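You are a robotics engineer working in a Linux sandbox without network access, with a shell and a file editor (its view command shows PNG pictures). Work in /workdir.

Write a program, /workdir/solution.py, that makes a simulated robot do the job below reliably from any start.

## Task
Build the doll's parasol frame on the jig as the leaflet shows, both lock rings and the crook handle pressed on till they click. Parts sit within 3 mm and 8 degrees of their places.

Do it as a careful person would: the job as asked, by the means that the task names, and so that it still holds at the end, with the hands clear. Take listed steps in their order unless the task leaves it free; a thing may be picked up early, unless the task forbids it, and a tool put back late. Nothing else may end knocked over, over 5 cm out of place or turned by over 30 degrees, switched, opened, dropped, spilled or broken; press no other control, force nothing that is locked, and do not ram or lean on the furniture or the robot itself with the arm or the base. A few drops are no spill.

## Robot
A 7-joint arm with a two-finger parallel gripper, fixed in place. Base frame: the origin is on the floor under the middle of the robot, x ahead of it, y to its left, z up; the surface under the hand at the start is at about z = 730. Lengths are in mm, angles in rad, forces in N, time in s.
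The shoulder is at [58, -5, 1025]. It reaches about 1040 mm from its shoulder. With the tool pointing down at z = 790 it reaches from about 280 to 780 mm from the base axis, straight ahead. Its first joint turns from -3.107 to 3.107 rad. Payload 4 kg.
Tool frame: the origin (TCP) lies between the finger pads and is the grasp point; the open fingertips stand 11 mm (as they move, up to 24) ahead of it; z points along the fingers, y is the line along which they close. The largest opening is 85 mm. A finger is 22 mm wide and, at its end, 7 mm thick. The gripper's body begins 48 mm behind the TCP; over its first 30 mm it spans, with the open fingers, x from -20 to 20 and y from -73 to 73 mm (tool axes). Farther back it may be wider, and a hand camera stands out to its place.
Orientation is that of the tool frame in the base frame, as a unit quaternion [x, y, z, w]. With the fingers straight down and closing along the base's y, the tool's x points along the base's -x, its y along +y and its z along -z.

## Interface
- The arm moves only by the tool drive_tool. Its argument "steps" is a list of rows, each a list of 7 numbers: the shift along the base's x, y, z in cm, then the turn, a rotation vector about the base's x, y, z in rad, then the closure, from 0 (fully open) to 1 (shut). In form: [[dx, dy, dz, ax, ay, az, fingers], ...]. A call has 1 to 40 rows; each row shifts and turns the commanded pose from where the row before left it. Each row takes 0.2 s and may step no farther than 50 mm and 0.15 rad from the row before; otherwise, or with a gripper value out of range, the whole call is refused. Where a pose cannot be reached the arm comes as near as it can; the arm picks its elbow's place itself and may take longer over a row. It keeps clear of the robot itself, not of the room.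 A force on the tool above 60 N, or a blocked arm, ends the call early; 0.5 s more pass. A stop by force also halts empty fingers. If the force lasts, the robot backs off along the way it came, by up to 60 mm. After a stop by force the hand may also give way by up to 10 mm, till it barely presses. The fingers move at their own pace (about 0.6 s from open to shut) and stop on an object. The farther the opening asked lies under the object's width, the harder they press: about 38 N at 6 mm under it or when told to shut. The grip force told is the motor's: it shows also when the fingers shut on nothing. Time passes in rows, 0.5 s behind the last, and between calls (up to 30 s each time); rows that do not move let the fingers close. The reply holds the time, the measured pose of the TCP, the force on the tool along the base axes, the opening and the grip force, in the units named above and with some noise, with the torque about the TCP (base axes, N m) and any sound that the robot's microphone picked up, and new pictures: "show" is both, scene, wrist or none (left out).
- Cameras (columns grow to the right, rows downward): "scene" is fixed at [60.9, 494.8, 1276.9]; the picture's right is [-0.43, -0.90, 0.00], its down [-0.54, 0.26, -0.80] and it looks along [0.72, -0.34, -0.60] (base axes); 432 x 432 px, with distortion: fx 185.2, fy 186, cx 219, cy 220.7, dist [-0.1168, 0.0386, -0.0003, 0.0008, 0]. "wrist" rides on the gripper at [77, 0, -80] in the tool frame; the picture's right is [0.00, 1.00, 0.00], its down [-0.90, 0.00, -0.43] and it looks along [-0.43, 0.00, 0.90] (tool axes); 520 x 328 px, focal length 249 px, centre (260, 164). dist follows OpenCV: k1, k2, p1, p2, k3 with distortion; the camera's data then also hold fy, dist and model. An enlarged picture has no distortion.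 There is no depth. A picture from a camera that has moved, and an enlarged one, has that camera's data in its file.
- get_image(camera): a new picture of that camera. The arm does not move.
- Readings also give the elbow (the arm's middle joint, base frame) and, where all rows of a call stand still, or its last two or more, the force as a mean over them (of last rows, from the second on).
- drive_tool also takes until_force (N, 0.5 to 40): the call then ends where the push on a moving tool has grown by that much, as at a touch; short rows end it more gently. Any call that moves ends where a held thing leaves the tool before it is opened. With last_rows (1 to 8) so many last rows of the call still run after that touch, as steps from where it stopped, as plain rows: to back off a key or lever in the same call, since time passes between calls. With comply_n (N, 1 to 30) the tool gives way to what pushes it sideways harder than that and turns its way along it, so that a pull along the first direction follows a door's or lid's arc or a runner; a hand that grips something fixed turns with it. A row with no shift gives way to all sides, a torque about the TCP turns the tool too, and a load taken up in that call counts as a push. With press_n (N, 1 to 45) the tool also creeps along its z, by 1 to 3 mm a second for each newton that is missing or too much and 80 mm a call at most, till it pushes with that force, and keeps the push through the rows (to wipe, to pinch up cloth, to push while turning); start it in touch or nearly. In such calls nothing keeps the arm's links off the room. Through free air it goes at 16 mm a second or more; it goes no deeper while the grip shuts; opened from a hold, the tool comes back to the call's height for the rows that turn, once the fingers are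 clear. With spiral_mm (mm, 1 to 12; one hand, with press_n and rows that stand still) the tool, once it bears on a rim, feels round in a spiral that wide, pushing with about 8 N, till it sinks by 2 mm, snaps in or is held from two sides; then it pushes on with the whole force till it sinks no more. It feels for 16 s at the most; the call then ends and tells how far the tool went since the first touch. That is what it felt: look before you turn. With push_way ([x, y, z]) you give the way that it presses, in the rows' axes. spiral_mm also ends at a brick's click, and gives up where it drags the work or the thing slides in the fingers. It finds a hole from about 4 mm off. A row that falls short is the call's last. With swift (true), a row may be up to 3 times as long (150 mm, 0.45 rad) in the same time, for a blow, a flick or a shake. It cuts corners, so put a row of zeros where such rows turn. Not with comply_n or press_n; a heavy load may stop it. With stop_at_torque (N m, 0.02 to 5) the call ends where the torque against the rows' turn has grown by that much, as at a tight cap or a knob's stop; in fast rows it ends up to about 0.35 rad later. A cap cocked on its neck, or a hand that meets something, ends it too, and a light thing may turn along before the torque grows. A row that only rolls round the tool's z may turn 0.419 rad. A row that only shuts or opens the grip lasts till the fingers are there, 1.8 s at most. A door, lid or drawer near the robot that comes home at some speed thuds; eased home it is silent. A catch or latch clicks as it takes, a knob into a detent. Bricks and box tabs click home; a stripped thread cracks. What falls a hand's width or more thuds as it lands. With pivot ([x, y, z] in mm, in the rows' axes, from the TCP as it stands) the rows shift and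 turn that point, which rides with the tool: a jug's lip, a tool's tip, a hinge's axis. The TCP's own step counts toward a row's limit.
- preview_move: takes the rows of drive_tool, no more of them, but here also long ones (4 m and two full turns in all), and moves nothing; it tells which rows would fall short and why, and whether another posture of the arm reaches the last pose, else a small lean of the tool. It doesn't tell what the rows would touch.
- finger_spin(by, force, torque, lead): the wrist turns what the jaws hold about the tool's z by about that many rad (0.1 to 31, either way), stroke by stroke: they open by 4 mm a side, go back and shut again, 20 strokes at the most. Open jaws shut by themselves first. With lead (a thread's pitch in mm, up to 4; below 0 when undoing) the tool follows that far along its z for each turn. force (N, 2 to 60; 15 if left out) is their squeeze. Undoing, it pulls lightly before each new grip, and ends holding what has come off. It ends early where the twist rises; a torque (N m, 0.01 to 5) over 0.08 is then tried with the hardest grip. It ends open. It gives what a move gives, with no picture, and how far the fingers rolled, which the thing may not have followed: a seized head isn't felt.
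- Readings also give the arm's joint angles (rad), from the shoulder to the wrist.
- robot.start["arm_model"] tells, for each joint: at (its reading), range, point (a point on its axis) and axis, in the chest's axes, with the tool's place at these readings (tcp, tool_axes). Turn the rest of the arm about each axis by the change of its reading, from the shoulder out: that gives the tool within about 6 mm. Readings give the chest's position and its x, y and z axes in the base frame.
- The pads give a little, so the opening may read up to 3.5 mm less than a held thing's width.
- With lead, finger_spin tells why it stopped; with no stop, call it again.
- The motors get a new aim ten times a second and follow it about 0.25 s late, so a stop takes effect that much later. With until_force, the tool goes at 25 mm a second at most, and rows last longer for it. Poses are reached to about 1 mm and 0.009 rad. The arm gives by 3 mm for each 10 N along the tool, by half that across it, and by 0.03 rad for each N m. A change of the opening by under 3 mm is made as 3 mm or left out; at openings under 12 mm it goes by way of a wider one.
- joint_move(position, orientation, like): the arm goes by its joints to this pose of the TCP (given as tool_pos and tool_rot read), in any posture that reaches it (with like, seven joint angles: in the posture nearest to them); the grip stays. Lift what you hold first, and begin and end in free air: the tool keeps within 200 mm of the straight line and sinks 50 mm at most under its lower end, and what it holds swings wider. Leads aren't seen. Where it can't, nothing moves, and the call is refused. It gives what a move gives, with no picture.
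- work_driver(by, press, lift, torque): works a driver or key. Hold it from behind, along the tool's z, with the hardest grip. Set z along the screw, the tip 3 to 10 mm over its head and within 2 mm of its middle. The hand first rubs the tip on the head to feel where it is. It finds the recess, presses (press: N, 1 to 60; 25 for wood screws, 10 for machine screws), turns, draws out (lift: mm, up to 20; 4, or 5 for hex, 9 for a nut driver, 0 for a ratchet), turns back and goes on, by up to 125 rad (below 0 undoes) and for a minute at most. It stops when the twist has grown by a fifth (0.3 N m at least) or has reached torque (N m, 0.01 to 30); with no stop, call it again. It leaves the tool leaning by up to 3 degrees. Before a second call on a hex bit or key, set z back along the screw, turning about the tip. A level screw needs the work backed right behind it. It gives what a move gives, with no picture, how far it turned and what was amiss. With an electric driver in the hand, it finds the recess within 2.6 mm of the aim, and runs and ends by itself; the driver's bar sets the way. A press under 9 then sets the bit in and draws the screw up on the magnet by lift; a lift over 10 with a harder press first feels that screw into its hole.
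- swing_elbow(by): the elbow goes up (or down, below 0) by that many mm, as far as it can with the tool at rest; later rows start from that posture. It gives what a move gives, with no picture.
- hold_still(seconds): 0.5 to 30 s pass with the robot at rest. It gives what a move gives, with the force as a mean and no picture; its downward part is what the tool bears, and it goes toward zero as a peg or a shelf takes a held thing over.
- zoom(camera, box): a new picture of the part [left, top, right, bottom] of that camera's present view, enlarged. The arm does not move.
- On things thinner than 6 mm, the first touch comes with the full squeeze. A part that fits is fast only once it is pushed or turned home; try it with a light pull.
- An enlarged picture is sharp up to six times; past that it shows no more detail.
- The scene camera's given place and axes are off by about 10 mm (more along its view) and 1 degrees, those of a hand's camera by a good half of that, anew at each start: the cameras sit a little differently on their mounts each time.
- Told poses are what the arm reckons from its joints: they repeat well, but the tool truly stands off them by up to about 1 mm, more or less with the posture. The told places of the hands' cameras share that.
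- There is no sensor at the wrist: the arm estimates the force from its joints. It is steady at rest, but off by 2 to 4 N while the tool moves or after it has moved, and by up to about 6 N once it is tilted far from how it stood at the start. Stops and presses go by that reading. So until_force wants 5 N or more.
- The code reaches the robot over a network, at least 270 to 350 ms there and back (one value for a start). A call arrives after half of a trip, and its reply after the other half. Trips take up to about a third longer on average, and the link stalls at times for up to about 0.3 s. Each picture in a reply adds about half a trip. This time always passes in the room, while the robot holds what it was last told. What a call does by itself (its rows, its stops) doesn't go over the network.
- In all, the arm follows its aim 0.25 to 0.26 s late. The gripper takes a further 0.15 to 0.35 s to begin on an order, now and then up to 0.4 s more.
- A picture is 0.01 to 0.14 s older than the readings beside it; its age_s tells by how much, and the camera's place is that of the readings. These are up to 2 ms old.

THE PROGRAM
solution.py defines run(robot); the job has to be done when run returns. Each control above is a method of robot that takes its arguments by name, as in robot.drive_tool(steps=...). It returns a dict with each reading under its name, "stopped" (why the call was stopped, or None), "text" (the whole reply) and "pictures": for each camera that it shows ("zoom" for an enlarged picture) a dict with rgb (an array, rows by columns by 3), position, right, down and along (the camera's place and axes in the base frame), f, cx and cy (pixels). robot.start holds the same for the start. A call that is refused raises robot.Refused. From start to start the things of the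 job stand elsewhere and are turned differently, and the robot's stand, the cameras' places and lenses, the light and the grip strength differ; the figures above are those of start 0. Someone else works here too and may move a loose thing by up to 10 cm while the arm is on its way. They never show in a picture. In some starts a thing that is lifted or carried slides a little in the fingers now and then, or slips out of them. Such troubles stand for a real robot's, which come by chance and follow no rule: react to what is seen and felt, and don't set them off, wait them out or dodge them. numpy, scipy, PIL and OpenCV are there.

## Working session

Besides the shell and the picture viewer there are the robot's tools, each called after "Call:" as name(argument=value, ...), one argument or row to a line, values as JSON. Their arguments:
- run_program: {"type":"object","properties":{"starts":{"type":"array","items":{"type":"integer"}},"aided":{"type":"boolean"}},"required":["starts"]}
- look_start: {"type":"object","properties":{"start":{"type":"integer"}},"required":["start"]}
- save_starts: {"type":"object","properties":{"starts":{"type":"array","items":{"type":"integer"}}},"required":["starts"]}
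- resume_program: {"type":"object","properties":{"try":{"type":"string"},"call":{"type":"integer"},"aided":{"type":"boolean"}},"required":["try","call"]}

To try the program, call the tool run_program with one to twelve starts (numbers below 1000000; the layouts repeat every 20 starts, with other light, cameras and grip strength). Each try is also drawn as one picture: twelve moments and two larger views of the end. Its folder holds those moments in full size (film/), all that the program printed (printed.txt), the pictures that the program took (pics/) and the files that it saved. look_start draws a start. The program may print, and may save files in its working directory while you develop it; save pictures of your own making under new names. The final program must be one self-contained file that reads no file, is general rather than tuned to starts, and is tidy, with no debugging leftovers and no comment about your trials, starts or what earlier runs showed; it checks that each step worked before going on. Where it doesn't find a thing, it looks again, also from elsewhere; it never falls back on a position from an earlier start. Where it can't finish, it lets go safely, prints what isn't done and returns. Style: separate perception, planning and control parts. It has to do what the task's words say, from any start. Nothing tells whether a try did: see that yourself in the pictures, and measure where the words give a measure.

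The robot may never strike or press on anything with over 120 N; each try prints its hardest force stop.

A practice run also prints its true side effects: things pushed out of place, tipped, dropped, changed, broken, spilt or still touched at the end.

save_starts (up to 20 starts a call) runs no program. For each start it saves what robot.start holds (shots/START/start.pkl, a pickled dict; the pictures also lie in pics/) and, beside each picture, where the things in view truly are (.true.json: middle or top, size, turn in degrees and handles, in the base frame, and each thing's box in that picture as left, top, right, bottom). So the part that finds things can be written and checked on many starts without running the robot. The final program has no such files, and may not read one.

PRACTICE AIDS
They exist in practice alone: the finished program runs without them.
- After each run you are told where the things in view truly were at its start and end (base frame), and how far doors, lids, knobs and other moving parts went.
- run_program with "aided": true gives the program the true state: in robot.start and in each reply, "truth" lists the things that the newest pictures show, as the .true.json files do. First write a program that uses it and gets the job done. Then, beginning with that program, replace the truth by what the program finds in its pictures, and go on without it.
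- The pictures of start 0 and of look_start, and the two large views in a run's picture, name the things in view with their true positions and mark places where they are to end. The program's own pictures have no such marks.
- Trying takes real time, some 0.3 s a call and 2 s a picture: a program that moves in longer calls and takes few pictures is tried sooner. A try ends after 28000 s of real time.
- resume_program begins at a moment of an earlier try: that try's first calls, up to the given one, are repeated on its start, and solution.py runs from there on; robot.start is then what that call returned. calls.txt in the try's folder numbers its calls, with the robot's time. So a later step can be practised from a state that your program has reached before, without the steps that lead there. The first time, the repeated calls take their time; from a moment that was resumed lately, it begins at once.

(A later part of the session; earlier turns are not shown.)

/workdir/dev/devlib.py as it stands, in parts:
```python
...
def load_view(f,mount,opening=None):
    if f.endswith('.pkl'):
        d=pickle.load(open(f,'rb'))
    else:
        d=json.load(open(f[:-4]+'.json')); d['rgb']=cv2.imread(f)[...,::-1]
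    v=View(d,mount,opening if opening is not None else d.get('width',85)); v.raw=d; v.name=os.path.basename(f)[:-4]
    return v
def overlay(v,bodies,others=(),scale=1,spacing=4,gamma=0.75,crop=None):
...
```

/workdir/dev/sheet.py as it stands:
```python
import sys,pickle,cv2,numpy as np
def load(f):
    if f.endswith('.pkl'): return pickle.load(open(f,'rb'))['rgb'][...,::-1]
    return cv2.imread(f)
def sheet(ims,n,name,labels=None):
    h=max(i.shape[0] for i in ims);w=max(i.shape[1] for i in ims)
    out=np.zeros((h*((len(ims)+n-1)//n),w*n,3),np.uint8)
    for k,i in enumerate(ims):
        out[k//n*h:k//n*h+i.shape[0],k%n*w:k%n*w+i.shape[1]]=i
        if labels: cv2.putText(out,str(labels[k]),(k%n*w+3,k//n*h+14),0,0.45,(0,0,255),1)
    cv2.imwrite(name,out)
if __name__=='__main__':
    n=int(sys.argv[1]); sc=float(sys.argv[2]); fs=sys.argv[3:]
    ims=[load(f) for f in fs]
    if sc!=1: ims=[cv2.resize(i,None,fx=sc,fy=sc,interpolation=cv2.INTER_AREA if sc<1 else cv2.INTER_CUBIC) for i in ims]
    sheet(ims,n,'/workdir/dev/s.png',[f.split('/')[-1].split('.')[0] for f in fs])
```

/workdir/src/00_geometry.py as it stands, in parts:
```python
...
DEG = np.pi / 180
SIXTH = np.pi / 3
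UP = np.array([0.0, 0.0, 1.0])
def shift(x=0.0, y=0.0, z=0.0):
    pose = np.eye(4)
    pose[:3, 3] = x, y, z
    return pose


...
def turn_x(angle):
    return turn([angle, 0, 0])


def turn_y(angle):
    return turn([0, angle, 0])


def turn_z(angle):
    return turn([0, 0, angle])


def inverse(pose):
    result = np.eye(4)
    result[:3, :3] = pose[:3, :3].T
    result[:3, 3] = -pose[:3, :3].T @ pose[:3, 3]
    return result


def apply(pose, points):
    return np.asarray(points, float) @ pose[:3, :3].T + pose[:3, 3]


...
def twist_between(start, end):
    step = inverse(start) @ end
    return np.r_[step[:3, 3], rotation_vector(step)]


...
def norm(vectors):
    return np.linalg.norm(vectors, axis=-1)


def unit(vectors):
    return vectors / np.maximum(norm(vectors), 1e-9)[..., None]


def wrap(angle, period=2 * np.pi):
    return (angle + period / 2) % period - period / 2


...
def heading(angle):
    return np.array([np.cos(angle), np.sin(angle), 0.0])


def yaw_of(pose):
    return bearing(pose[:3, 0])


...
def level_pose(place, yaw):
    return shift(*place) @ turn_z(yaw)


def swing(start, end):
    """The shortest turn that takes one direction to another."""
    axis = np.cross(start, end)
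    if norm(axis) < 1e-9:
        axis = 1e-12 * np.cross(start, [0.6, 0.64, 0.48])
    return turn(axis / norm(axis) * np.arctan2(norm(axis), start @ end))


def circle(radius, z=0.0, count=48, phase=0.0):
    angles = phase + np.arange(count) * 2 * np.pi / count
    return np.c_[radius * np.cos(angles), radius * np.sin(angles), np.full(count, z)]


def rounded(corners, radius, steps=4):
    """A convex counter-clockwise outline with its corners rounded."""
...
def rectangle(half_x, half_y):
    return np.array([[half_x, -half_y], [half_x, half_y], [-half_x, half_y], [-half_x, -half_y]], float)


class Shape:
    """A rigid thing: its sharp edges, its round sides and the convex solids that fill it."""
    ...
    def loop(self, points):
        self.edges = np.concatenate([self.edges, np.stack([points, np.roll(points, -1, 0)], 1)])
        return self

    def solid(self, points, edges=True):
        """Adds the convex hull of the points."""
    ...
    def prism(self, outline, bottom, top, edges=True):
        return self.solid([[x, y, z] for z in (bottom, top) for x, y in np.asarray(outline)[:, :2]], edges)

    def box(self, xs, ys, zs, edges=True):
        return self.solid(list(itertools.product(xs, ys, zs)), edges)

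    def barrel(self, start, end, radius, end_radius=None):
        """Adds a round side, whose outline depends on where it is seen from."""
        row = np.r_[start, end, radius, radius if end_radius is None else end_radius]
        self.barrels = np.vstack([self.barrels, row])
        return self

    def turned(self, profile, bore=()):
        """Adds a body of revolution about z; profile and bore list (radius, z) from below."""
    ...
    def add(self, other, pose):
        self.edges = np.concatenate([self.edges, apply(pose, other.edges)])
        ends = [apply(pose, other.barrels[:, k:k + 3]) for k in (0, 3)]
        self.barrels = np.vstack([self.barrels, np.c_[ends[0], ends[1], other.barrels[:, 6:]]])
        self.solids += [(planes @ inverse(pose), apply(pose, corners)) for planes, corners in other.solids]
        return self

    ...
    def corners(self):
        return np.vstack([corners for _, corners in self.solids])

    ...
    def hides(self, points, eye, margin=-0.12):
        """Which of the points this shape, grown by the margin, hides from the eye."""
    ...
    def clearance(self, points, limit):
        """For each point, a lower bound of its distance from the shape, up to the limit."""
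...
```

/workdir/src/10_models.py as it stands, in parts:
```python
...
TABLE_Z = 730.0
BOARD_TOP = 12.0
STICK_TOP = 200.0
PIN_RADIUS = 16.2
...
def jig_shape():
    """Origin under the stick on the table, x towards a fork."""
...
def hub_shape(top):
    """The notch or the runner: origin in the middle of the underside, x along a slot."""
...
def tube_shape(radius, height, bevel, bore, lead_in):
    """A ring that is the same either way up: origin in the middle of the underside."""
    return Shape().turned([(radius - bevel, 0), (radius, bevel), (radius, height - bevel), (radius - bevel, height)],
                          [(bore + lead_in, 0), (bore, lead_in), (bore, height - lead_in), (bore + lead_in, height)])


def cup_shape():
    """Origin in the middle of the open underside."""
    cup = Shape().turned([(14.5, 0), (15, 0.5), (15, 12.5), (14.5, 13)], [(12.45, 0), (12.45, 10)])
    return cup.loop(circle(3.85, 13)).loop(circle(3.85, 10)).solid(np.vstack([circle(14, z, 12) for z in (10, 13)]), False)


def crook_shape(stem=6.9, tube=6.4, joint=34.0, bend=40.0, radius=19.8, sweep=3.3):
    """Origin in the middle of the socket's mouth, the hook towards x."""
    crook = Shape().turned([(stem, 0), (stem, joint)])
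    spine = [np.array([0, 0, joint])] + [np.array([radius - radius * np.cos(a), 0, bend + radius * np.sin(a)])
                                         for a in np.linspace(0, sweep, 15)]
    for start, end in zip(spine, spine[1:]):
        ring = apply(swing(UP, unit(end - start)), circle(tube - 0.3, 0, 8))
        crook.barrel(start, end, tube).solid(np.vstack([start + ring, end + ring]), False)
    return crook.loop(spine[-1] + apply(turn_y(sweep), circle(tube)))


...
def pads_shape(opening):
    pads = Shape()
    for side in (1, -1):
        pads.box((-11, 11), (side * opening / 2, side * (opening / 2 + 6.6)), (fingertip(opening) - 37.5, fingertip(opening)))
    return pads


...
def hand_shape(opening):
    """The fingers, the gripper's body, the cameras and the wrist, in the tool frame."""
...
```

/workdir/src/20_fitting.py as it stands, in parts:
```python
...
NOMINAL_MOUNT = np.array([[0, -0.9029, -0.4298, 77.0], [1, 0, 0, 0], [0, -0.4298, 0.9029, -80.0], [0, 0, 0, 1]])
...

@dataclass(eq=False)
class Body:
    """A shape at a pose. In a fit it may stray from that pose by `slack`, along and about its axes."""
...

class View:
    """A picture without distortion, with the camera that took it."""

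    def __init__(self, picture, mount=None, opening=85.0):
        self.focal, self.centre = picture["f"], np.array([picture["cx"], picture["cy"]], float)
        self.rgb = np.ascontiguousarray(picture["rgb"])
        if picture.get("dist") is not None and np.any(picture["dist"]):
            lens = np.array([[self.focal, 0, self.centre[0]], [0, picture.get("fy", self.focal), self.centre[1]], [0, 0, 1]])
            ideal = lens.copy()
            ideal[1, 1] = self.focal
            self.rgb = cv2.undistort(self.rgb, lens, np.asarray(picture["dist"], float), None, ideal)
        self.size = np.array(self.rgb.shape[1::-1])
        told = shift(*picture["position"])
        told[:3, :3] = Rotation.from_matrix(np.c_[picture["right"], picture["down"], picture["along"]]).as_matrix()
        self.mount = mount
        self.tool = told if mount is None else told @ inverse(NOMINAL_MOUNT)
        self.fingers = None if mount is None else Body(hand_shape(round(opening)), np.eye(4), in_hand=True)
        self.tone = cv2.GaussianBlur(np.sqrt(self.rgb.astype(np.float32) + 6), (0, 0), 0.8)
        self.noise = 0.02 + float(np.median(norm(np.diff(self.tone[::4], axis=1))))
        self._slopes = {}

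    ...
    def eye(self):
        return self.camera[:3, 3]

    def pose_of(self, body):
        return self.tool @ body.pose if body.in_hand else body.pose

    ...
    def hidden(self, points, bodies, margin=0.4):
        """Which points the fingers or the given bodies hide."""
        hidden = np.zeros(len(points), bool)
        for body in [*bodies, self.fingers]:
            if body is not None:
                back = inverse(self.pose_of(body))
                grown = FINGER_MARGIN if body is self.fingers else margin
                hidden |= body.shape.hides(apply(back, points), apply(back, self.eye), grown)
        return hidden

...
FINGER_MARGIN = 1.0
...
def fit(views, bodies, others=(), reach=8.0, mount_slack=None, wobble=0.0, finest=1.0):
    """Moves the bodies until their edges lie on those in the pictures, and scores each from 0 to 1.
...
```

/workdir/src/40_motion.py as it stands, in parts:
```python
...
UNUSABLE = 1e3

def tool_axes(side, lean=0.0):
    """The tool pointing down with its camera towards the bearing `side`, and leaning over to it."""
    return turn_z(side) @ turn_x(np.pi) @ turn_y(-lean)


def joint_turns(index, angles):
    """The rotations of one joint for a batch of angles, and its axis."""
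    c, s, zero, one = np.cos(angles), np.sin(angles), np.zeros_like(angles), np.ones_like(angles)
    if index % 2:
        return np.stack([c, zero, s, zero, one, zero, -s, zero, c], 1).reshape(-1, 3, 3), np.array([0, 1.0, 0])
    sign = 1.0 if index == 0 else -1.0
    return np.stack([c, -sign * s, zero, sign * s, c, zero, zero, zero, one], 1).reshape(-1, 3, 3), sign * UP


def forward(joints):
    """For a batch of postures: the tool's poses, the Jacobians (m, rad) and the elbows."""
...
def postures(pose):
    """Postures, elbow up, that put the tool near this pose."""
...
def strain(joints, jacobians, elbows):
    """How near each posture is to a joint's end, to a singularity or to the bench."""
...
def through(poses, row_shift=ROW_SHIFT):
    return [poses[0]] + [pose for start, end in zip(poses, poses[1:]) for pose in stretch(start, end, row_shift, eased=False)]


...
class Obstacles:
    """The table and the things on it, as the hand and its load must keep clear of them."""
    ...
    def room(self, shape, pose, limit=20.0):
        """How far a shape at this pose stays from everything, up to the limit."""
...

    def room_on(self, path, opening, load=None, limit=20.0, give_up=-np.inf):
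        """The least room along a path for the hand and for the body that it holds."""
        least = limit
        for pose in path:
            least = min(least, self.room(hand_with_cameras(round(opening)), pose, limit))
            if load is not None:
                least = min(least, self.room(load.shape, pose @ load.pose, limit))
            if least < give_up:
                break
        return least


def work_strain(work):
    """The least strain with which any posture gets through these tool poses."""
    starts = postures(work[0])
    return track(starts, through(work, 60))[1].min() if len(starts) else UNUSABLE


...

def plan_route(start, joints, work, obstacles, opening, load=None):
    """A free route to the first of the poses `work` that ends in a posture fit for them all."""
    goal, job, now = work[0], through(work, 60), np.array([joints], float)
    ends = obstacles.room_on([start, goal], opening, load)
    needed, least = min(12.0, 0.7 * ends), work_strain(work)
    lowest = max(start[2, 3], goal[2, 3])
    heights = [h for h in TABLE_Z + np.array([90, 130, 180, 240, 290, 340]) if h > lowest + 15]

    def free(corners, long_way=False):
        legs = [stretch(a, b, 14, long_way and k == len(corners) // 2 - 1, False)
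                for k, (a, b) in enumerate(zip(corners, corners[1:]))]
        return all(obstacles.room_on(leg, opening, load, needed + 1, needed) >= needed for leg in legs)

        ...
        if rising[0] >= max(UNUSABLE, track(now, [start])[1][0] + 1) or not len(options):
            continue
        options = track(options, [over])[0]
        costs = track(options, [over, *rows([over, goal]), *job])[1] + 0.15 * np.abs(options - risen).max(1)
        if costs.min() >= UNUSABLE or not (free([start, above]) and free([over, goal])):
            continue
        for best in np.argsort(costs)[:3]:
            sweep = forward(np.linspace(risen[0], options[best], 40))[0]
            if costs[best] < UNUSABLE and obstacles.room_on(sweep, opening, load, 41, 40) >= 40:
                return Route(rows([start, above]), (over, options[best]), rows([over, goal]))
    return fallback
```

```bash
cd /workdir; ls runs/007_start10 | head -30; cat > dev/m12.py <<'EOF'
from devlib import *
from dims import fitdims
mount=Body(None,pickle.load(open('dev/mount10.pkl','rb')))
print(twist_between(NOMINAL_MOUNT,mount.pose)*[1,1,1,57,57,57])
ims=[]
for f in ['runs/010_start10/leaf0.pkl','runs/010_start10/leaf1.pkl']+sorted(glob.glob('runs/007_start10/*.pkl')):
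    v=load_view(f,mount); w=v.raw.get('width',85); print(f,w,v.focal)
    if v.focal>260: continue
    v.fingers=None
    b=Body(pads_shape(w),np.eye(4),in_hand=True)
    im=overlay(v,[b],scale=2,gamma=0.45,spacing=2)[300:]
    ims.append(im)
sheet(ims[:8],2,'dev/s.png')
EOF
python3 dev/m12.py
```

```text
calls.txt
film
film.png
hx_0.pkl
hx_100.pkl
hx_42.pkl
hx_75.pkl
hy_0.pkl
hy_100.pkl
hy_42.pkl
hy_75.pkl
pics
printed.txt
solution.py
w_0.pkl
w_100.pkl
w_42.pkl
w_75.pkl
[-3.23 -4.26  0.13  0.13 -0.02 -0.4 ]
runs/010_start10/leaf0.pkl 85.1 300.5
runs/010_start10/leaf1.pkl 85.1 249.1
runs/007_start10/hx_0.pkl 85.1 418.0
runs/007_start10/hx_100.pkl 0.0 418.0
runs/007_start10/hx_42.pkl 49.2 418.0
runs/007_start10/hx_75.pkl 21.3 418.0
runs/007_start10/hy_0.pkl 85.1 418.0
runs/007_start10/hy_100.pkl 0.0 418.0
runs/007_start10/hy_42.pkl 49.2 418.0
runs/007_start10/hy_75.pkl 21.3 418.0
runs/007_start10/w_0.pkl 85 249.1
runs/007_start10/w_100.pkl 85 249.1
runs/007_start10/w_42.pkl 85 249.1
runs/007_start10/w_75.pkl 85 249.1
```

View /workdir/dev/s.png

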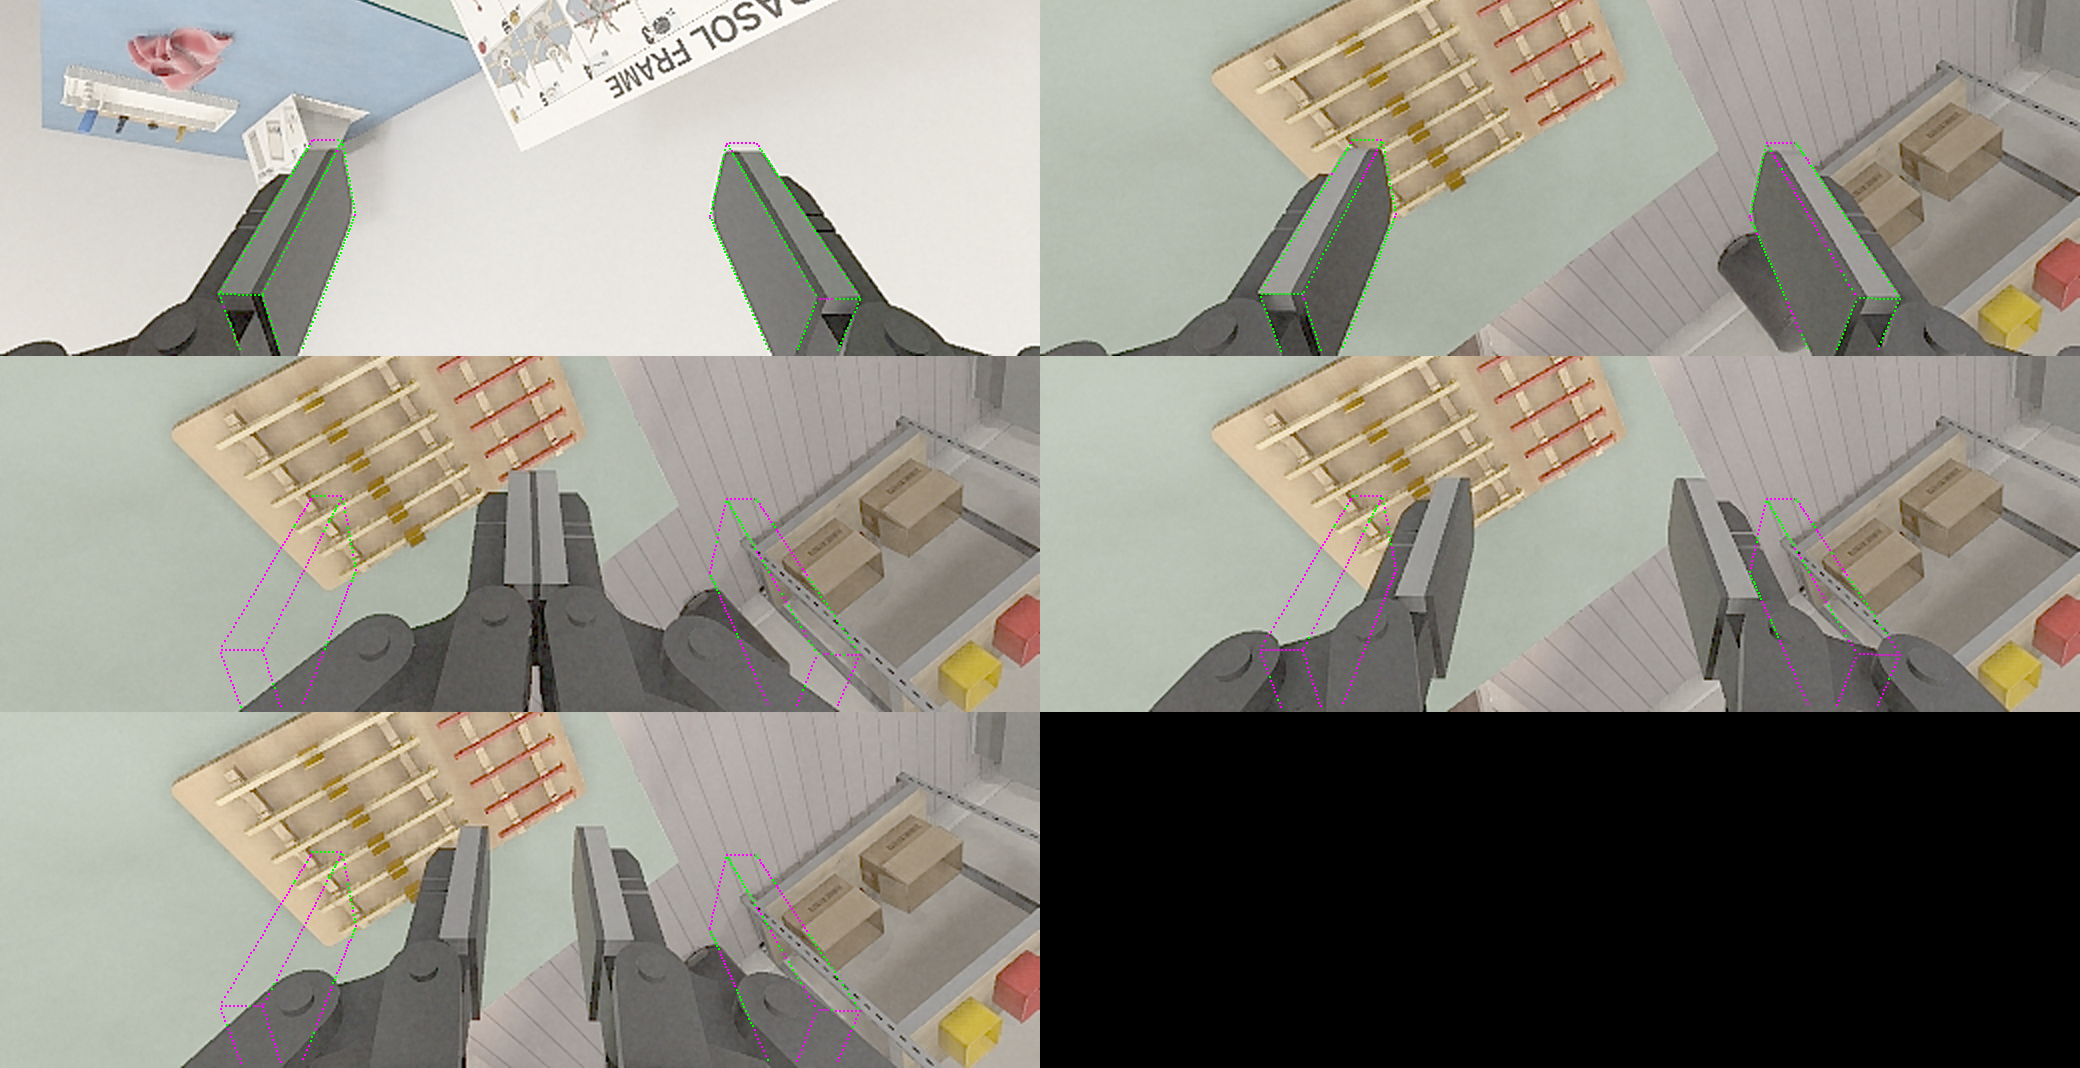

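```bash
cd /workdir; python3 - <<'EOF'
s=open('src/10_models.py').read()
i=s.index('def crook_shape'); 
s=s[:i]+'''def crook_shape():
    """Origin in the middle of the socket's mouth, the hook towards x."""
    crook = Shape().turned([(6.5, 0), (6.5, 40)])
    spine = [np.array([18.1 - 18.1 * np.cos(a), 0, 40.1 + 18.1 * np.sin(a)]) for a in np.linspace(0, 3.43, 15)]
    for start, end in zip(spine, spine[1:]):
        ring = apply(swing(UP, unit(end - start)), circle(6.1, 0, 8))
        crook.barrel(start, end, 6.4).solid(np.vstack([start + ring, end + ring]), False)
    return crook.loop(spine[-1] + apply(turn_y(3.43), circle(6.4)))


def rod_shape(near, far, half_width, half_height, bevel):
    """A rib's or stretcher's bar and cross pin: origin in the pin, x along the bar."""
    profile = [(x, side * z) for side in (1, -1) for x, z in (
        (near, half_height - bevel), (near + bevel, half_height), (far - bevel, half_height), (far, half_height - bevel))]
    rod = Shape().solid([(x, y, z) for x, z in profile for y in (-half_width, half_width)])
    return rod.add(Shape().turned([(1.5, -6.2), (1.5, 6.2)]), turn_x(np.pi / 2))


def rib_shape():
    rib = rod_shape(-4, 149, 2.5, 3.85, 2.4)
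    for side in (1, -1):
        section = ((2.3, -3.85), (3.5, -3.85), (5.85, 12.05), (4.58, 12.05))
        rib.solid([(x, side * y, z) for x in (65.8, 81.9) for y, z in section])
    return rib


def slab_shape(half_x, half_y):
    return Shape().prism(rounded(rectangle(half_x, half_y), 8, 3), 0, SLAB_TOP)


def board_shape():
    """Origin under the middle, y from the hubs' pegs to the crook's socket."""
    board = slab_shape(85, 145)
    board.add(Shape().turned([(13.2, 12), (13.2, 26)], [(7.1, 12), (7.1, 26)]), shift(30, 105))
    board.add(Shape().turned([(21, 12), (21, 15)], [(15.8, 12), (15.8, 15)]), shift(42, 35))
    for x in (-42, 42):
        board.add(Shape().turned([(4, 12), (4, 21), (3, 22)]), shift(x, -105))
        board.add(Shape().turned([(14, 12), (14, 18)]).turned([(9.5, 18), (9.5, 23)]), shift(x, -35))
    board.add(Shape().turned([(4.5, 12), (4.5, 22)]), shift(-42, 35))
    return board.add(Shape().turned([(7, 12), (7, 16)]).turned([(2.5, 16), (2.5, 22)]), shift(-42, 105))


def rack_shape():
    """Origin under the middle, x along the rods from pin to tip."""
    rack = slab_shape(150, 107.5)
    for x in (-112, -68, -10, 105.3):
        rack.box((x - 4, x + 4), (-100, 100), (12, 22))
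        for lane, side in itertools.product(LANES, (1, -1)):
            rack.box((x - 4, x + 4), (lane + side * 3.6, lane + side * 7.4), (22, 26))
    return rack


def leaflet_shape():
    """Origin in the middle of the sheet's lower edge, x towards its back."""
    sheet = np.array([[0, -210, 0], [145, -210, 265], [145, 210, 265], [0, 210, 0]], float)
    return Shape().loop(sheet).solid(np.vstack([sheet, [[193, -210, 0], [193, 210, 0]]]), False)


def fingertip(opening):
    """How far the fingertips stand ahead of the TCP."""
    return np.sqrt(57.15 ** 2 - (opening / 2 - 5.3) ** 2) - 32.45


@functools.cache
def pads_shape(opening):
    pads = Shape()
    for side in (1, -1):
        pads.box((-11, 11), (side * opening / 2, side * (opening / 2 + 6.6)), (fingertip(opening) - 37.5, fingertip(opening)))
    return pads


@functools.cache
def links_shape(opening):
    """The fingers behind their pads, the gripper's body and the wrist, in the tool frame."""
    hand, tip, half = Shape(), fingertip(opening), opening / 2
    for side in (1, -1):
        hand.box((-8, 8), (side * (half + 6), side * (half + 13.5)), (tip - 40, tip - 6), False)
        links = ((half, tip - 36), (half + 17, tip - 36), (half + 31, tip - 50), (62 + 0.13 * opening, -62 - 0.33 * opening),
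                 (30, -100), (5, -80))
        hand.solid([(x, side * y, z) for x in (-19.5, 19.5) for y, z in links], False)
    hand.box((-20, 20), (-25, 25), (-100, -48), False).box((-55, -30), (-18, 18), (-119, -81), False)
    return hand.solid(np.vstack([circle(r, z, 10) for r, z in ((39, -99), (39, -230), (50, -280), (50, -350))]), False)


@functools.cache
def bulk_shape(opening):
    """All of the hand but the pads, with its cameras."""
    hand = Shape().add(links_shape(opening), np.eye(4)).box((35, 82), (-46, 46), (-165, -130), False)
    bracket = ((84, -80), (99, -99), (80, -113), (60, -92), (37, -124), (37, -112))
    return hand.solid([(x, y, z) for y in (-16, 16) for x, z in bracket], False)


def tool_axes(side, lean=0.0):
    """The tool pointing down with its camera towards the bearing `side`, and leaning over to it."""
    return turn_z(side) @ turn_x(np.pi) @ turn_y(-lean)


@dataclass(eq=False)
class Body:
    """A shape at a pose. In a fit it may stray from that pose by `slack`, along and about its axes."""
    shape: Shape
    pose: np.ndarray
    slack: tuple = (0,) * 6
    in_hand: bool = False
    score: float = 0.0
    spread: np.ndarray = None


@dataclass(eq=False)
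class Grip:
    """The tool's pose in a part's frame, closing along the part's y."""
    pose: np.ndarray
    width: float
    cost: float


def pinch(width, lean, x, z, cost):
    """The grip that has the pads' lowest corners at x and z."""
    pose = shift(x, 0, z) @ tool_axes(0, lean) @ shift(-11 if lean >= 0 else 11, 0, -fingertip(width))
    return Grip(pose, width, cost)


def round_grips(width, floor, top, cost=0.0):
    """Grips across a round side that reaches from floor to top; leaning ones let the stick pass the hand."""
    grips = []
    for lean, x in ((0, 11), (15, 6), (25, 2), (32, 1), (38, 1), (44, 1), (45, 3), (45, 8), (58, 3.5)):
        covered = top - floor - x * np.tan(lean * DEG)
        if covered > 3:
            grips.append(pinch(width, lean * DEG, x, floor, cost + 6 / covered + (lean / 40) ** 2))
    return grips


def with_flipped(grips, height):
    """Adds the grips that take the part from its other end."""
    flip = shift(z=height) @ turn_x(np.pi)
    return grips + [Grip(flip @ grip.pose, grip.width, grip.cost + 1) for grip in grips]


def rod_grips(width, half_height, places, leans):
    return [pinch(width, lean * DEG, x + (11 if lean >= 0 else -11), -half_height - under, cost + abs(x - places[0]) / 20)
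            for x in places for lean in leans for under, cost in ((4, 0), (-1, 1.5))]


def crook_grips():
    grips = [pinch(13, lean * DEG, x, 33, abs(lean) / 30) for lean, x in ((0, 15), (15, 9), (-15, -7), (30, 3), (-30, -3))]
    return grips + [Grip(grip.pose @ turn_z(np.pi), grip.width, grip.cost - 0.3) for grip in grips]


@dataclass(eq=False)
class Kind:
    """A kind of part. Its twins are the poses in which it looks the same."""
    name: str
    shape: Shape
    grips: list
    turns: int = 1
    flip_height: float = 0.0

    @functools.cached_property
    def twins(self):
        count = self.turns or 24
        flips = [np.eye(4)] + [shift(z=self.flip_height) @ turn_x(np.pi)] * bool(self.flip_height)
        return [flip @ turn_z(2 * np.pi * k / count) for flip in flips for k in range(count)]

    @functools.cached_property
    def middle(self):
        return (self.shape.corners.min(0) + self.shape.corners.max(0)) / 2


NOTCH = Kind("notch", hub_shape(24), round_grips(21, 15.5, 23) + with_flipped(round_grips(50.1, 1.5, 12, 0.8), 14.5), 6)
RUNNER = Kind("runner", hub_shape(44), round_grips(21, 22, 43) + with_flipped(round_grips(50.1, 1.5, 12, 0.8), 14.5), 6)
RING = Kind("lock ring", tube_shape(25, 8, 1, 10.75, 1.4), round_grips(50, 1.2, 7), 0, 8)
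SLEEVE = Kind("sleeve", tube_shape(8.8, 22, 0.5, 5.35, 1.15), round_grips(17.6, 4, 21.5), 0, 22)
CUP = Kind("tip cup", cup_shape(), with_flipped(round_grips(30, 1.5, 12.5), 13) + round_grips(30, 4, 12.5), 0)
COLLAR = Kind("collar", tube_shape(8.9, 11, 2.2, 3.2, 1.15), round_grips(17.8, 1.2, 8.8), 0, 11)
CROOK = Kind("crook handle", crook_shape(), crook_grips())
RIB = Kind("rib", rib_shape(), rod_grips(5, 3.85, (50, 44), (8, 4, 0, -12, -22, -32, -42)))
STRETCHER = Kind("stretcher", rod_shape(-3, 86.2, 1.95, 2.9, 1.8), rod_grips(3.9, 2.9, (47, 43, 39), (-20, -25, -15, -32)))

JIG, BOARD, RACK, LEAFLET = jig_shape(), board_shape(), rack_shape(), leaflet_shape()
ON_BOARD = [(RING, shift(-42, -35, 18)), (RING, shift(42, -35, 18)), (SLEEVE, shift(-42, 35, 12)),
            (COLLAR, shift(-42, 105, 16)), (CROOK, shift(29.6, 105, 12) @ turn_y(3 * DEG))]
ON_RACK = [(kind, shift(x, lane, z)) for kind, x, z in ((RIB, -25.4, 25.85), (STRETCHER, -132, 24.9)) for lane in LANES]


@dataclass(eq=False)
class Part(Body):
    kind: Kind = None
    placed: bool = False

    @property
    def middle(self):
        return apply(self.pose, self.kind.middle)
'''
s=s.replace('BOARD_TOP = 12.0\n','SLAB_TOP = 12.0\nLANES = (-85, -51, -17, 17, 51, 85)\n')
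open('src/10_models.py','w').write(s)

s=open('src/20_fitting.py').read()
i=s.index('@dataclass(eq=False)\nclass Body'); j=s.index('class View')
s=s[:i]+s[j:]
s=s.replace('''        self.fingers = None if mount is None else Body(hand_shape(round(opening)), np.eye(4), in_hand=True)
''','''        shapes = [] if mount is None else [pads_shape(round(opening)), links_shape(round(opening))]
        self.fingers = [Body(shape, np.eye(4), in_hand=True) for shape in shapes]
''')
s=s.replace('''        for body in [*bodies, self.fingers]:
            if body is not None:
                back = inverse(self.pose_of(body))
                grown = FINGER_MARGIN if body is self.fingers else margin
                hidden |= body.shape.hides(apply(back, points), apply(back, self.eye), grown)
''','''        for body in [*bodies, *self.fingers]:
            back = inverse(self.pose_of(body))
            grown = FINGER_MARGIN if body in self.fingers else margin
            hidden |= body.shape.hides(apply(back, points), apply(back, self.eye), grown)
''')
open('src/20_fitting.py','w').write(s)
s=open('src/40_motion.py').read()
i=s.index('def tool_axes'); j=s.index('def joint_turns')
s=s[:i]+s[j:]
i=s.index('    def room_on'); j=s.index('def work_strain')
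s=s[:i]+'''    def room_on(self, path, carried, limit=20.0, give_up=-np.inf):
        """The least room along a path of tool poses for the bodies that ride with the tool."""
        least = limit
        for pose, body in itertools.product(path, carried):
            least = min(least, self.room(body.shape, pose @ body.pose, least))
            if least < give_up:
                break
        return least


def hand_bodies(opening):
    """The pads and the rest of the hand."""
    return [Body(shape(round(opening)), np.eye(4), in_hand=True) for shape in (pads_shape, bulk_shape)]


'''+s[j:]
s=s.replace('def plan_route(start, joints, work, obstacles, opening, load=None):','def plan_route(start, joints, work, obstacles, carried):')
s=s.replace('obstacles.room_on([start, goal], opening, load)','obstacles.room_on([start, goal], carried)')
s=s.replace('obstacles.room_on(leg, opening, load, needed + 1, needed)','obstacles.room_on(leg, carried, needed + 1, needed)')
s=s.replace('obstacles.room_on(sweep, opening, load, 41, 40)','obstacles.room_on(sweep, carried, 41, 40)')
open('src/40_motion.py','w').write(s)
EOF
cat > dev/t1.py <<'EOF'
from devlib import *
import time
mount=Body(None,NOMINAL_MOUNT.copy())
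D='runs/008_start10/'
V=[load_view(D+f'jig{k}.pkl',mount) for k in range(5)]
b=Body(JIG,level_pose([555,173,730],-89*DEG),(5,5,0.01,0,0,.03))
t=time.time(); w=fit(V,[b],reach=10,mount_slack=[5,5,5,.01,.01,.01],wobble=0.4); print(time.time()-t,b.score,b.pose[:3,3],yaw_of(b.pose)/DEG,b.spread)
print(twist_between(NOMINAL_MOUNT,mount.pose)*[1,1,1,57,57,57]); print(w*[1,1,1,57,57,57])
for v in V: print(v.eye-b.pose[:3,3],v.focal)
t=time.time(); 
for k in range(20): work_strain([shift(500,100,800)@tool_axes(0.5,0.3),shift(500,100,760)@tool_axes(0.5,0.3)])
print((time.time()-t)/20)
t=time.time(); 
for k in range(20): p=postures(shift(500,100,800)@tool_axes(0.5,0.3)); strain(p,*forward(p)[1:])
print((time.time()-t)/20)
t=time.time(); o=Obstacles([b]); print(time.time()-t,len(o.points))
t=time.time(); 
for k in range(20): r=o.room_on([shift(610,170,800)@tool_axes(0,0.1)],hand_bodies(18))
print((time.time()-t)/20,r)
EOF
python3 dev/t1.py
```

```text
0.1763014793395996 0.7580940257699285 [551.19 170.78 730.  ] -90.33494272981115 [0.21 0.22 0.01 0.   0.   0.01]
[-2.46 -4.66  0.33  0.05 -0.18  0.08]
[[ 0.08 -0.    0.03 -0.    0.01 -0.  ]
 [-0.1  -0.01 -0.22  0.01  0.    0.01]
 [ 0.15 -0.07  0.1   0.    0.01  0.  ]
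 [-0.01  0.11  0.02 -0.01 -0.   -0.  ]
 [-0.14 -0.06  0.08 -0.   -0.01 -0.  ]]
[-128.83   25.18  342.74] 310.7
[-24.22 134.51 343.05] 310.7
[ 62.3   18.93 363.52] 310.7
[ 13.91 -55.68 364.05] 310.7
[-112.31  -62.5   343.55] 310.7
0.003233194351196289
0.0005800366401672363
0.025473356246948242 1826
0.0010131478309631347 6.551393253111371
```

```bash
cd /workdir; python3 - <<'EOF'
s=open('src/10_models.py').read()
s=s.replace('''def pads_shape(opening):
    pads = Shape()
    for side in (1, -1):
        pads.box((-11, 11), (side * opening / 2, side * (opening / 2 + 6.6)), (fingertip(opening) - 37.5, fingertip(opening)))
    return pads
''','''def pads_shape(opening):
    pads, tip, half = Shape(), fingertip(opening), opening / 2
    for side in (1, -1):
        pads.box((-11, 11), (side * half, side * (half + 6.6)), (tip - 37.5, tip))
        pads.box((-8, 8), (side * (half + 6), side * (half + 13.5)), (tip - 40, tip - 6), False)
    return pads
''')
s=s.replace('''        hand.box((-8, 8), (side * (half + 6), side * (half + 13.5)), (tip - 40, tip - 6), False)
''','')
s=s.replace('''    cost: float


def pinch''','''    cost: float

    @property
    def opening(self):
        return max(self.width + 12, 17)


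def pinch''')
open('src/10_models.py','w').write(s)
EOF
cat > src/45_handling.py <<'EOF'


# ======================================================================================
# Planning: grips, the ways to and from the parts' places, and viewpoints
# ======================================================================================

HOVER = 38.0
STEEPEST = 62 * DEG
PAD_ROOM, BULK_ROOM = 0.6, 3.0


@dataclass
class Way:
    """How the hand takes or leaves a part that has this pose: its path down, and the posture that it needs."""
    grip: Grip
    pose: np.ndarray
    path: list
    joints: np.ndarray
    cost: float


def easiest_posture(tool, joints):
    """What it costs to hold the tool at this pose, coming from these joints, and the posture for it."""
    options = postures(tool) if tool[2, 2] < -np.cos(STEEPEST) else []
    if not len(options):
        return UNUSABLE, joints
    costs = strain(options, *forward(options)[1:]) + 0.2 * np.abs(options - joints).max(1)
    return costs.min(), options[costs.argmin()]


def crowding(obstacles, path, opening):
    """What it costs to pass this near to the things around."""
    pads, bulk = hand_bodies(opening)
    poses = through(path, 6)[::-1]
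    if obstacles.room_on(poses, [pads], 2, PAD_ROOM) < PAD_ROOM:
        return UNUSABLE
    room = obstacles.room_on(poses, [bulk], 14, BULK_ROOM)
    return UNUSABLE if room < BULK_ROOM else ((14 - room) / 8) ** 2


def cheapest(ways, extra_cost):
    """The best usable way; extra_cost is slow, and is asked only about ways that may still win."""
    best = None
    for way in sorted(ways, key=lambda way: way.cost):
        if way.cost >= (UNUSABLE if best is None else best.cost - 0.3):
            break
        way.cost += extra_cost(way)
        if way.cost < (UNUSABLE if best is None else best.cost):
            best = way
    return best


def approach(tool, height=HOVER):
    """The path down to a grip, along the pads' faces."""
    across = tool[:3, 1]
    return [shift(*(height * unit(UP - across * across[2]))) @ tool, tool]


def ways_at(poses, grip, joints, height):
    for pose in poses:
        tool = pose @ grip.pose
        cost, posture = easiest_posture(tool, joints)
        yield Way(grip, pose, approach(tool, height), posture, cost + 6 * tool[2, 1] ** 2)


def way_to_take(part, grip, others, joints):
    """The best way to take a part with this grip; `others` are the obstacles without the part."""
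    itself = Obstacles([part])

    def extra_cost(way):
        if crowding(itself, way.path, grip.opening) >= UNUSABLE or work_strain(way.path) >= UNUSABLE:
            return UNUSABLE
        return max(crowding(others, way.path, grip.opening), crowding(others, way.path[1:], grip.width))

    return cheapest(ways_at([part.pose @ twin for twin in part.kind.twins], grip, joints, HOVER), extra_cost)


def way_to_leave(poses, height, grip, others, joints):
    """The best way to lower a part, held with this grip, from that height into one of the poses."""
    def extra_cost(way):
        opened = crowding(others, approach(way.path[1]), grip.opening)
        if opened >= UNUSABLE or work_strain(way.path) >= UNUSABLE:
            return UNUSABLE
        return max(opened, crowding(others, way.path, grip.width))

    return cheapest(ways_at(poses, grip, joints, height), extra_cost)


def plan_transfer(part, poses, height, others, joints):
    """The way to take a part so that it can be lowered into one of the poses, or None."""
    best, least = None, UNUSABLE
    for grip in sorted(part.kind.grips, key=lambda grip: grip.cost):
        if grip.cost > least - 1.5:
            break
        take = way_to_take(part, grip, others, joints)
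        leave = take and way_to_leave(poses, height, grip, others, take.joints)
        if leave and grip.cost + take.cost + leave.cost < least:
            best, least = take, grip.cost + take.cost + leave.cost
    return best


def viewpoint(point, distance, side, elevation):
    """The tool's pose that shows the point from that side, a little above the fingers."""
    eye = point + distance * (heading(side) * np.cos(elevation) + UP * np.sin(elevation))
    axes = tool_axes(side, 76 * DEG - elevation)
    return shift(*(eye - apply(axes, NOMINAL_MOUNT[:3, 3]))) @ axes


def plan_view(point, distance, elevation, obstacles, joints, carried, side=None, avoid=()):
    """A free viewpoint that the arm gets to easily: near the given side, and away from the sides to avoid."""
    ways = []
    for azimuth, slant in itertools.product(np.arange(0, 360, 15) * DEG, (0, 15, -15)):
        tool = viewpoint(point, distance, azimuth, elevation + slant * DEG)
        cost, posture = easiest_posture(tool, joints)
        cost += abs(slant) / 15 + sum(6 * max(0, 1 - abs(wrap(azimuth - other)) / 1.5) for other in avoid)
        ways.append(Way(None, tool, [tool], posture, cost + (0 if side is None else 4 * wrap(azimuth - side) ** 2)))

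    def extra_cost(way):
        eye = apply(way.pose, NOMINAL_MOUNT[:3, 3])
        sight = point + np.linspace(0.2, 1, 25)[:, None] * (eye - point)
        blocked = any(body.shape.clearance(apply(inverse(body.pose), sight), 15).min() < 12 for body in obstacles.bodies)
        return 1.5 * blocked + UNUSABLE * (obstacles.room_on(way.path, carried, 21, 20) < 20)

    best = cheapest(ways, extra_cost)
    return best and best.pose
EOF
cat > dev/t2.py <<'EOF'
from devlib import *
import time
jig=Body(JIG,level_pose([552,170,730],-np.pi/2)); board=Body(BOARD,level_pose([547,-115,730],-np.pi/2)); rack=Body(RACK,level_pose([544,494,730],-6.4*DEG))
leaf=Body(LEAFLET,level_pose([783,-67,730],11.6*DEG))
P=lambda k,p: Part(k.shape,p,kind=k)
parts=[P(k,board.pose@p) for k,p in ON_BOARD]+[P(k,rack.pose@p) for k,p in ON_RACK]+[P(NOTCH,board.pose@shift(-42,-105,12)),P(RUNNER,level_pose([533,-241,730],-85*DEG)),P(CUP,level_pose([730,-117,743],0)@turn_x(np.pi))]
joints=np.array([-0.543, 0.469, -1.265, 1.47, 0.445, 1.525, 2.431])
seq=[(NOTCH,shift(z=34))]+[(RIB,turn_z(k*SIXTH)@shift(16.1,0,44.5)) for k in range(6)]+[(RING,shift(z=48.5)),(SLEEVE,shift(z=58)),(RUNNER,shift(z=80))]+[(STRETCHER,turn_z(k*SIXTH)@shift(16.1,0,90.5)@turn_y(28*DEG)) for k in range(6)]+[(RING,shift(z=94.5)),(CUP,shift(z=160)),(COLLAR,shift(z=173)),(CROOK,shift(z=184))]
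for kind,g in seq:
    part=min([p for p in parts if p.kind is kind and not p.placed],key=lambda p:norm(p.middle[:2]))
    t=time.time(); others=Obstacles([jig,board,rack,leaf]+[p for p in parts if p is not part]); goal=jig.pose@g
    h=22 if kind in(RIB,STRETCHER) else 208-g[2,3]
    poses=[goal@t_ for t_ in kind.twins]
    w=plan_transfer(part,poses,h,others,joints)
    if w:
        l=way_to_leave(poses,h,w.grip,others,w.joints); T=w.path[1];U=l.path[1]
        print(kind.name,'%.1fs'%(time.time()-t),'w%.0f g%.1f take %.1f leave %.1f'%(w.grip.width,w.grip.cost,w.cost,l.cost),'lean %.0f side %.0f -> lean %.0f side %.0f'%(np.arcsin(-T[2,0])/DEG,yaw_of(T)/DEG,np.arcsin(-U[2,0])/DEG,yaw_of(U)/DEG),w.joints[4:],l.joints[4:]); joints=l.joints
    else: print(kind.name,'%.1fs'%(time.time()-t),None)
    part.pose=goal; part.placed=True
EOF
python3 dev/t2.py
```

```text
notch 1.8s w21 g1.8 take 0.5 leave 1.6 lean 38 side 90 -> lean 38 side 150 [0.59 0.63 0.76] [0.7  0.27 1.24]
rib 0.1s w5 g0.0 take 0.7 leave 0.3 lean 8 side -6 -> lean 8 side -90 [-0.4   1.33 -0.58] [-1.15  1.22 -0.83]
rib 0.1s w5 g0.0 take 0.9 leave 0.3 lean 8 side -6 -> lean 8 side -30 [-0.1   1.41 -0.76] [ 0.06  1.09 -0.77]
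rib 0.1s w5 g0.0 take 1.0 leave 0.3 lean 4 side -6 -> lean 4 side 30 [ 0.1   1.41 -0.87] [ 0.65  1.2  -0.24]
rib 0.3s w5 g0.0 take 1.7 leave 1.3 lean -0 side -6 -> lean -0 side 90 [ 0.45  1.46 -0.99] [0.99 1.18 0.43]
rib 0.4s None
rib 0.3s None
lock ring 2.6s w50 g2.1 take 0.2 leave 1.2 lean 38 side 90 -> lean 38 side 150 [1.28 1.36 0.33] [1.66 1.33 0.67]
sleeve 4.6s w18 g1.3 take 0.2 leave 1.8 lean 38 side 135 -> lean 38 side 120 [1.88 1.24 0.69] [1.42 1.67 0.52]
runner 0.9s w21 g1.2 take 0.2 leave 1.5 lean 38 side 95 -> lean 38 side 150 [1.46 1.1  0.61] [1.55 1.36 0.78]
stretcher 0.1s w4 g0.0 take 0.5 leave 0.4 lean -20 side -6 -> lean 8 side -90 [-0.26  0.55 -0.9 ] [-0.99  1.15 -0.95]
stretcher 0.1s w4 g0.0 take 0.3 leave 0.5 lean -20 side -6 -> lean 8 side -30 [-0.46  0.67 -0.79] [-0.96  1.43 -0.15]
stretcher 0.1s w4 g0.0 take 0.3 leave 0.5 lean -20 side -6 -> lean 8 side 30 [-0.42  0.75 -0.87] [0.02 1.23 0.15]
stretcher 0.1s w4 g0.0 take 0.4 leave 0.6 lean -20 side -6 -> lean 8 side 90 [-0.38  0.83 -0.95] [0.76 1.21 0.55]
stretcher 0.1s w4 g0.0 take 0.5 leave 0.6 lean -20 side -6 -> lean 8 side 150 [-0.34  0.93 -1.01] [-2.21 -0.95 -1.79]
stretcher 0.1s w4 g0.0 take 0.7 leave 0.5 lean -20 side -6 -> lean 8 side -150 [-0.14  1.02 -1.16] [-1.18  1.05 -1.89]
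lock ring 2.2s w50 g1.8 take 0.3 leave 1.2 lean 32 side -165 -> lean 32 side -90 [-1.85  1.29 -0.77] [-1.39  1.56 -0.69]
tip cup 0.7s None
collar 0.1s w18 g0.8 take 0.3 leave 0.3 lean -0 side -45 -> lean -0 side -30 [-0.84  1.14 -0.14] [-0.45  1.2  -0.5 ]
crook handle 0.1s w13 g-0.3 take 0.5 leave 0.2 lean -3 side 90 -> lean -0 side 90 [0.75 1.21 1.4 ] [0.42 1.31 0.92]
```

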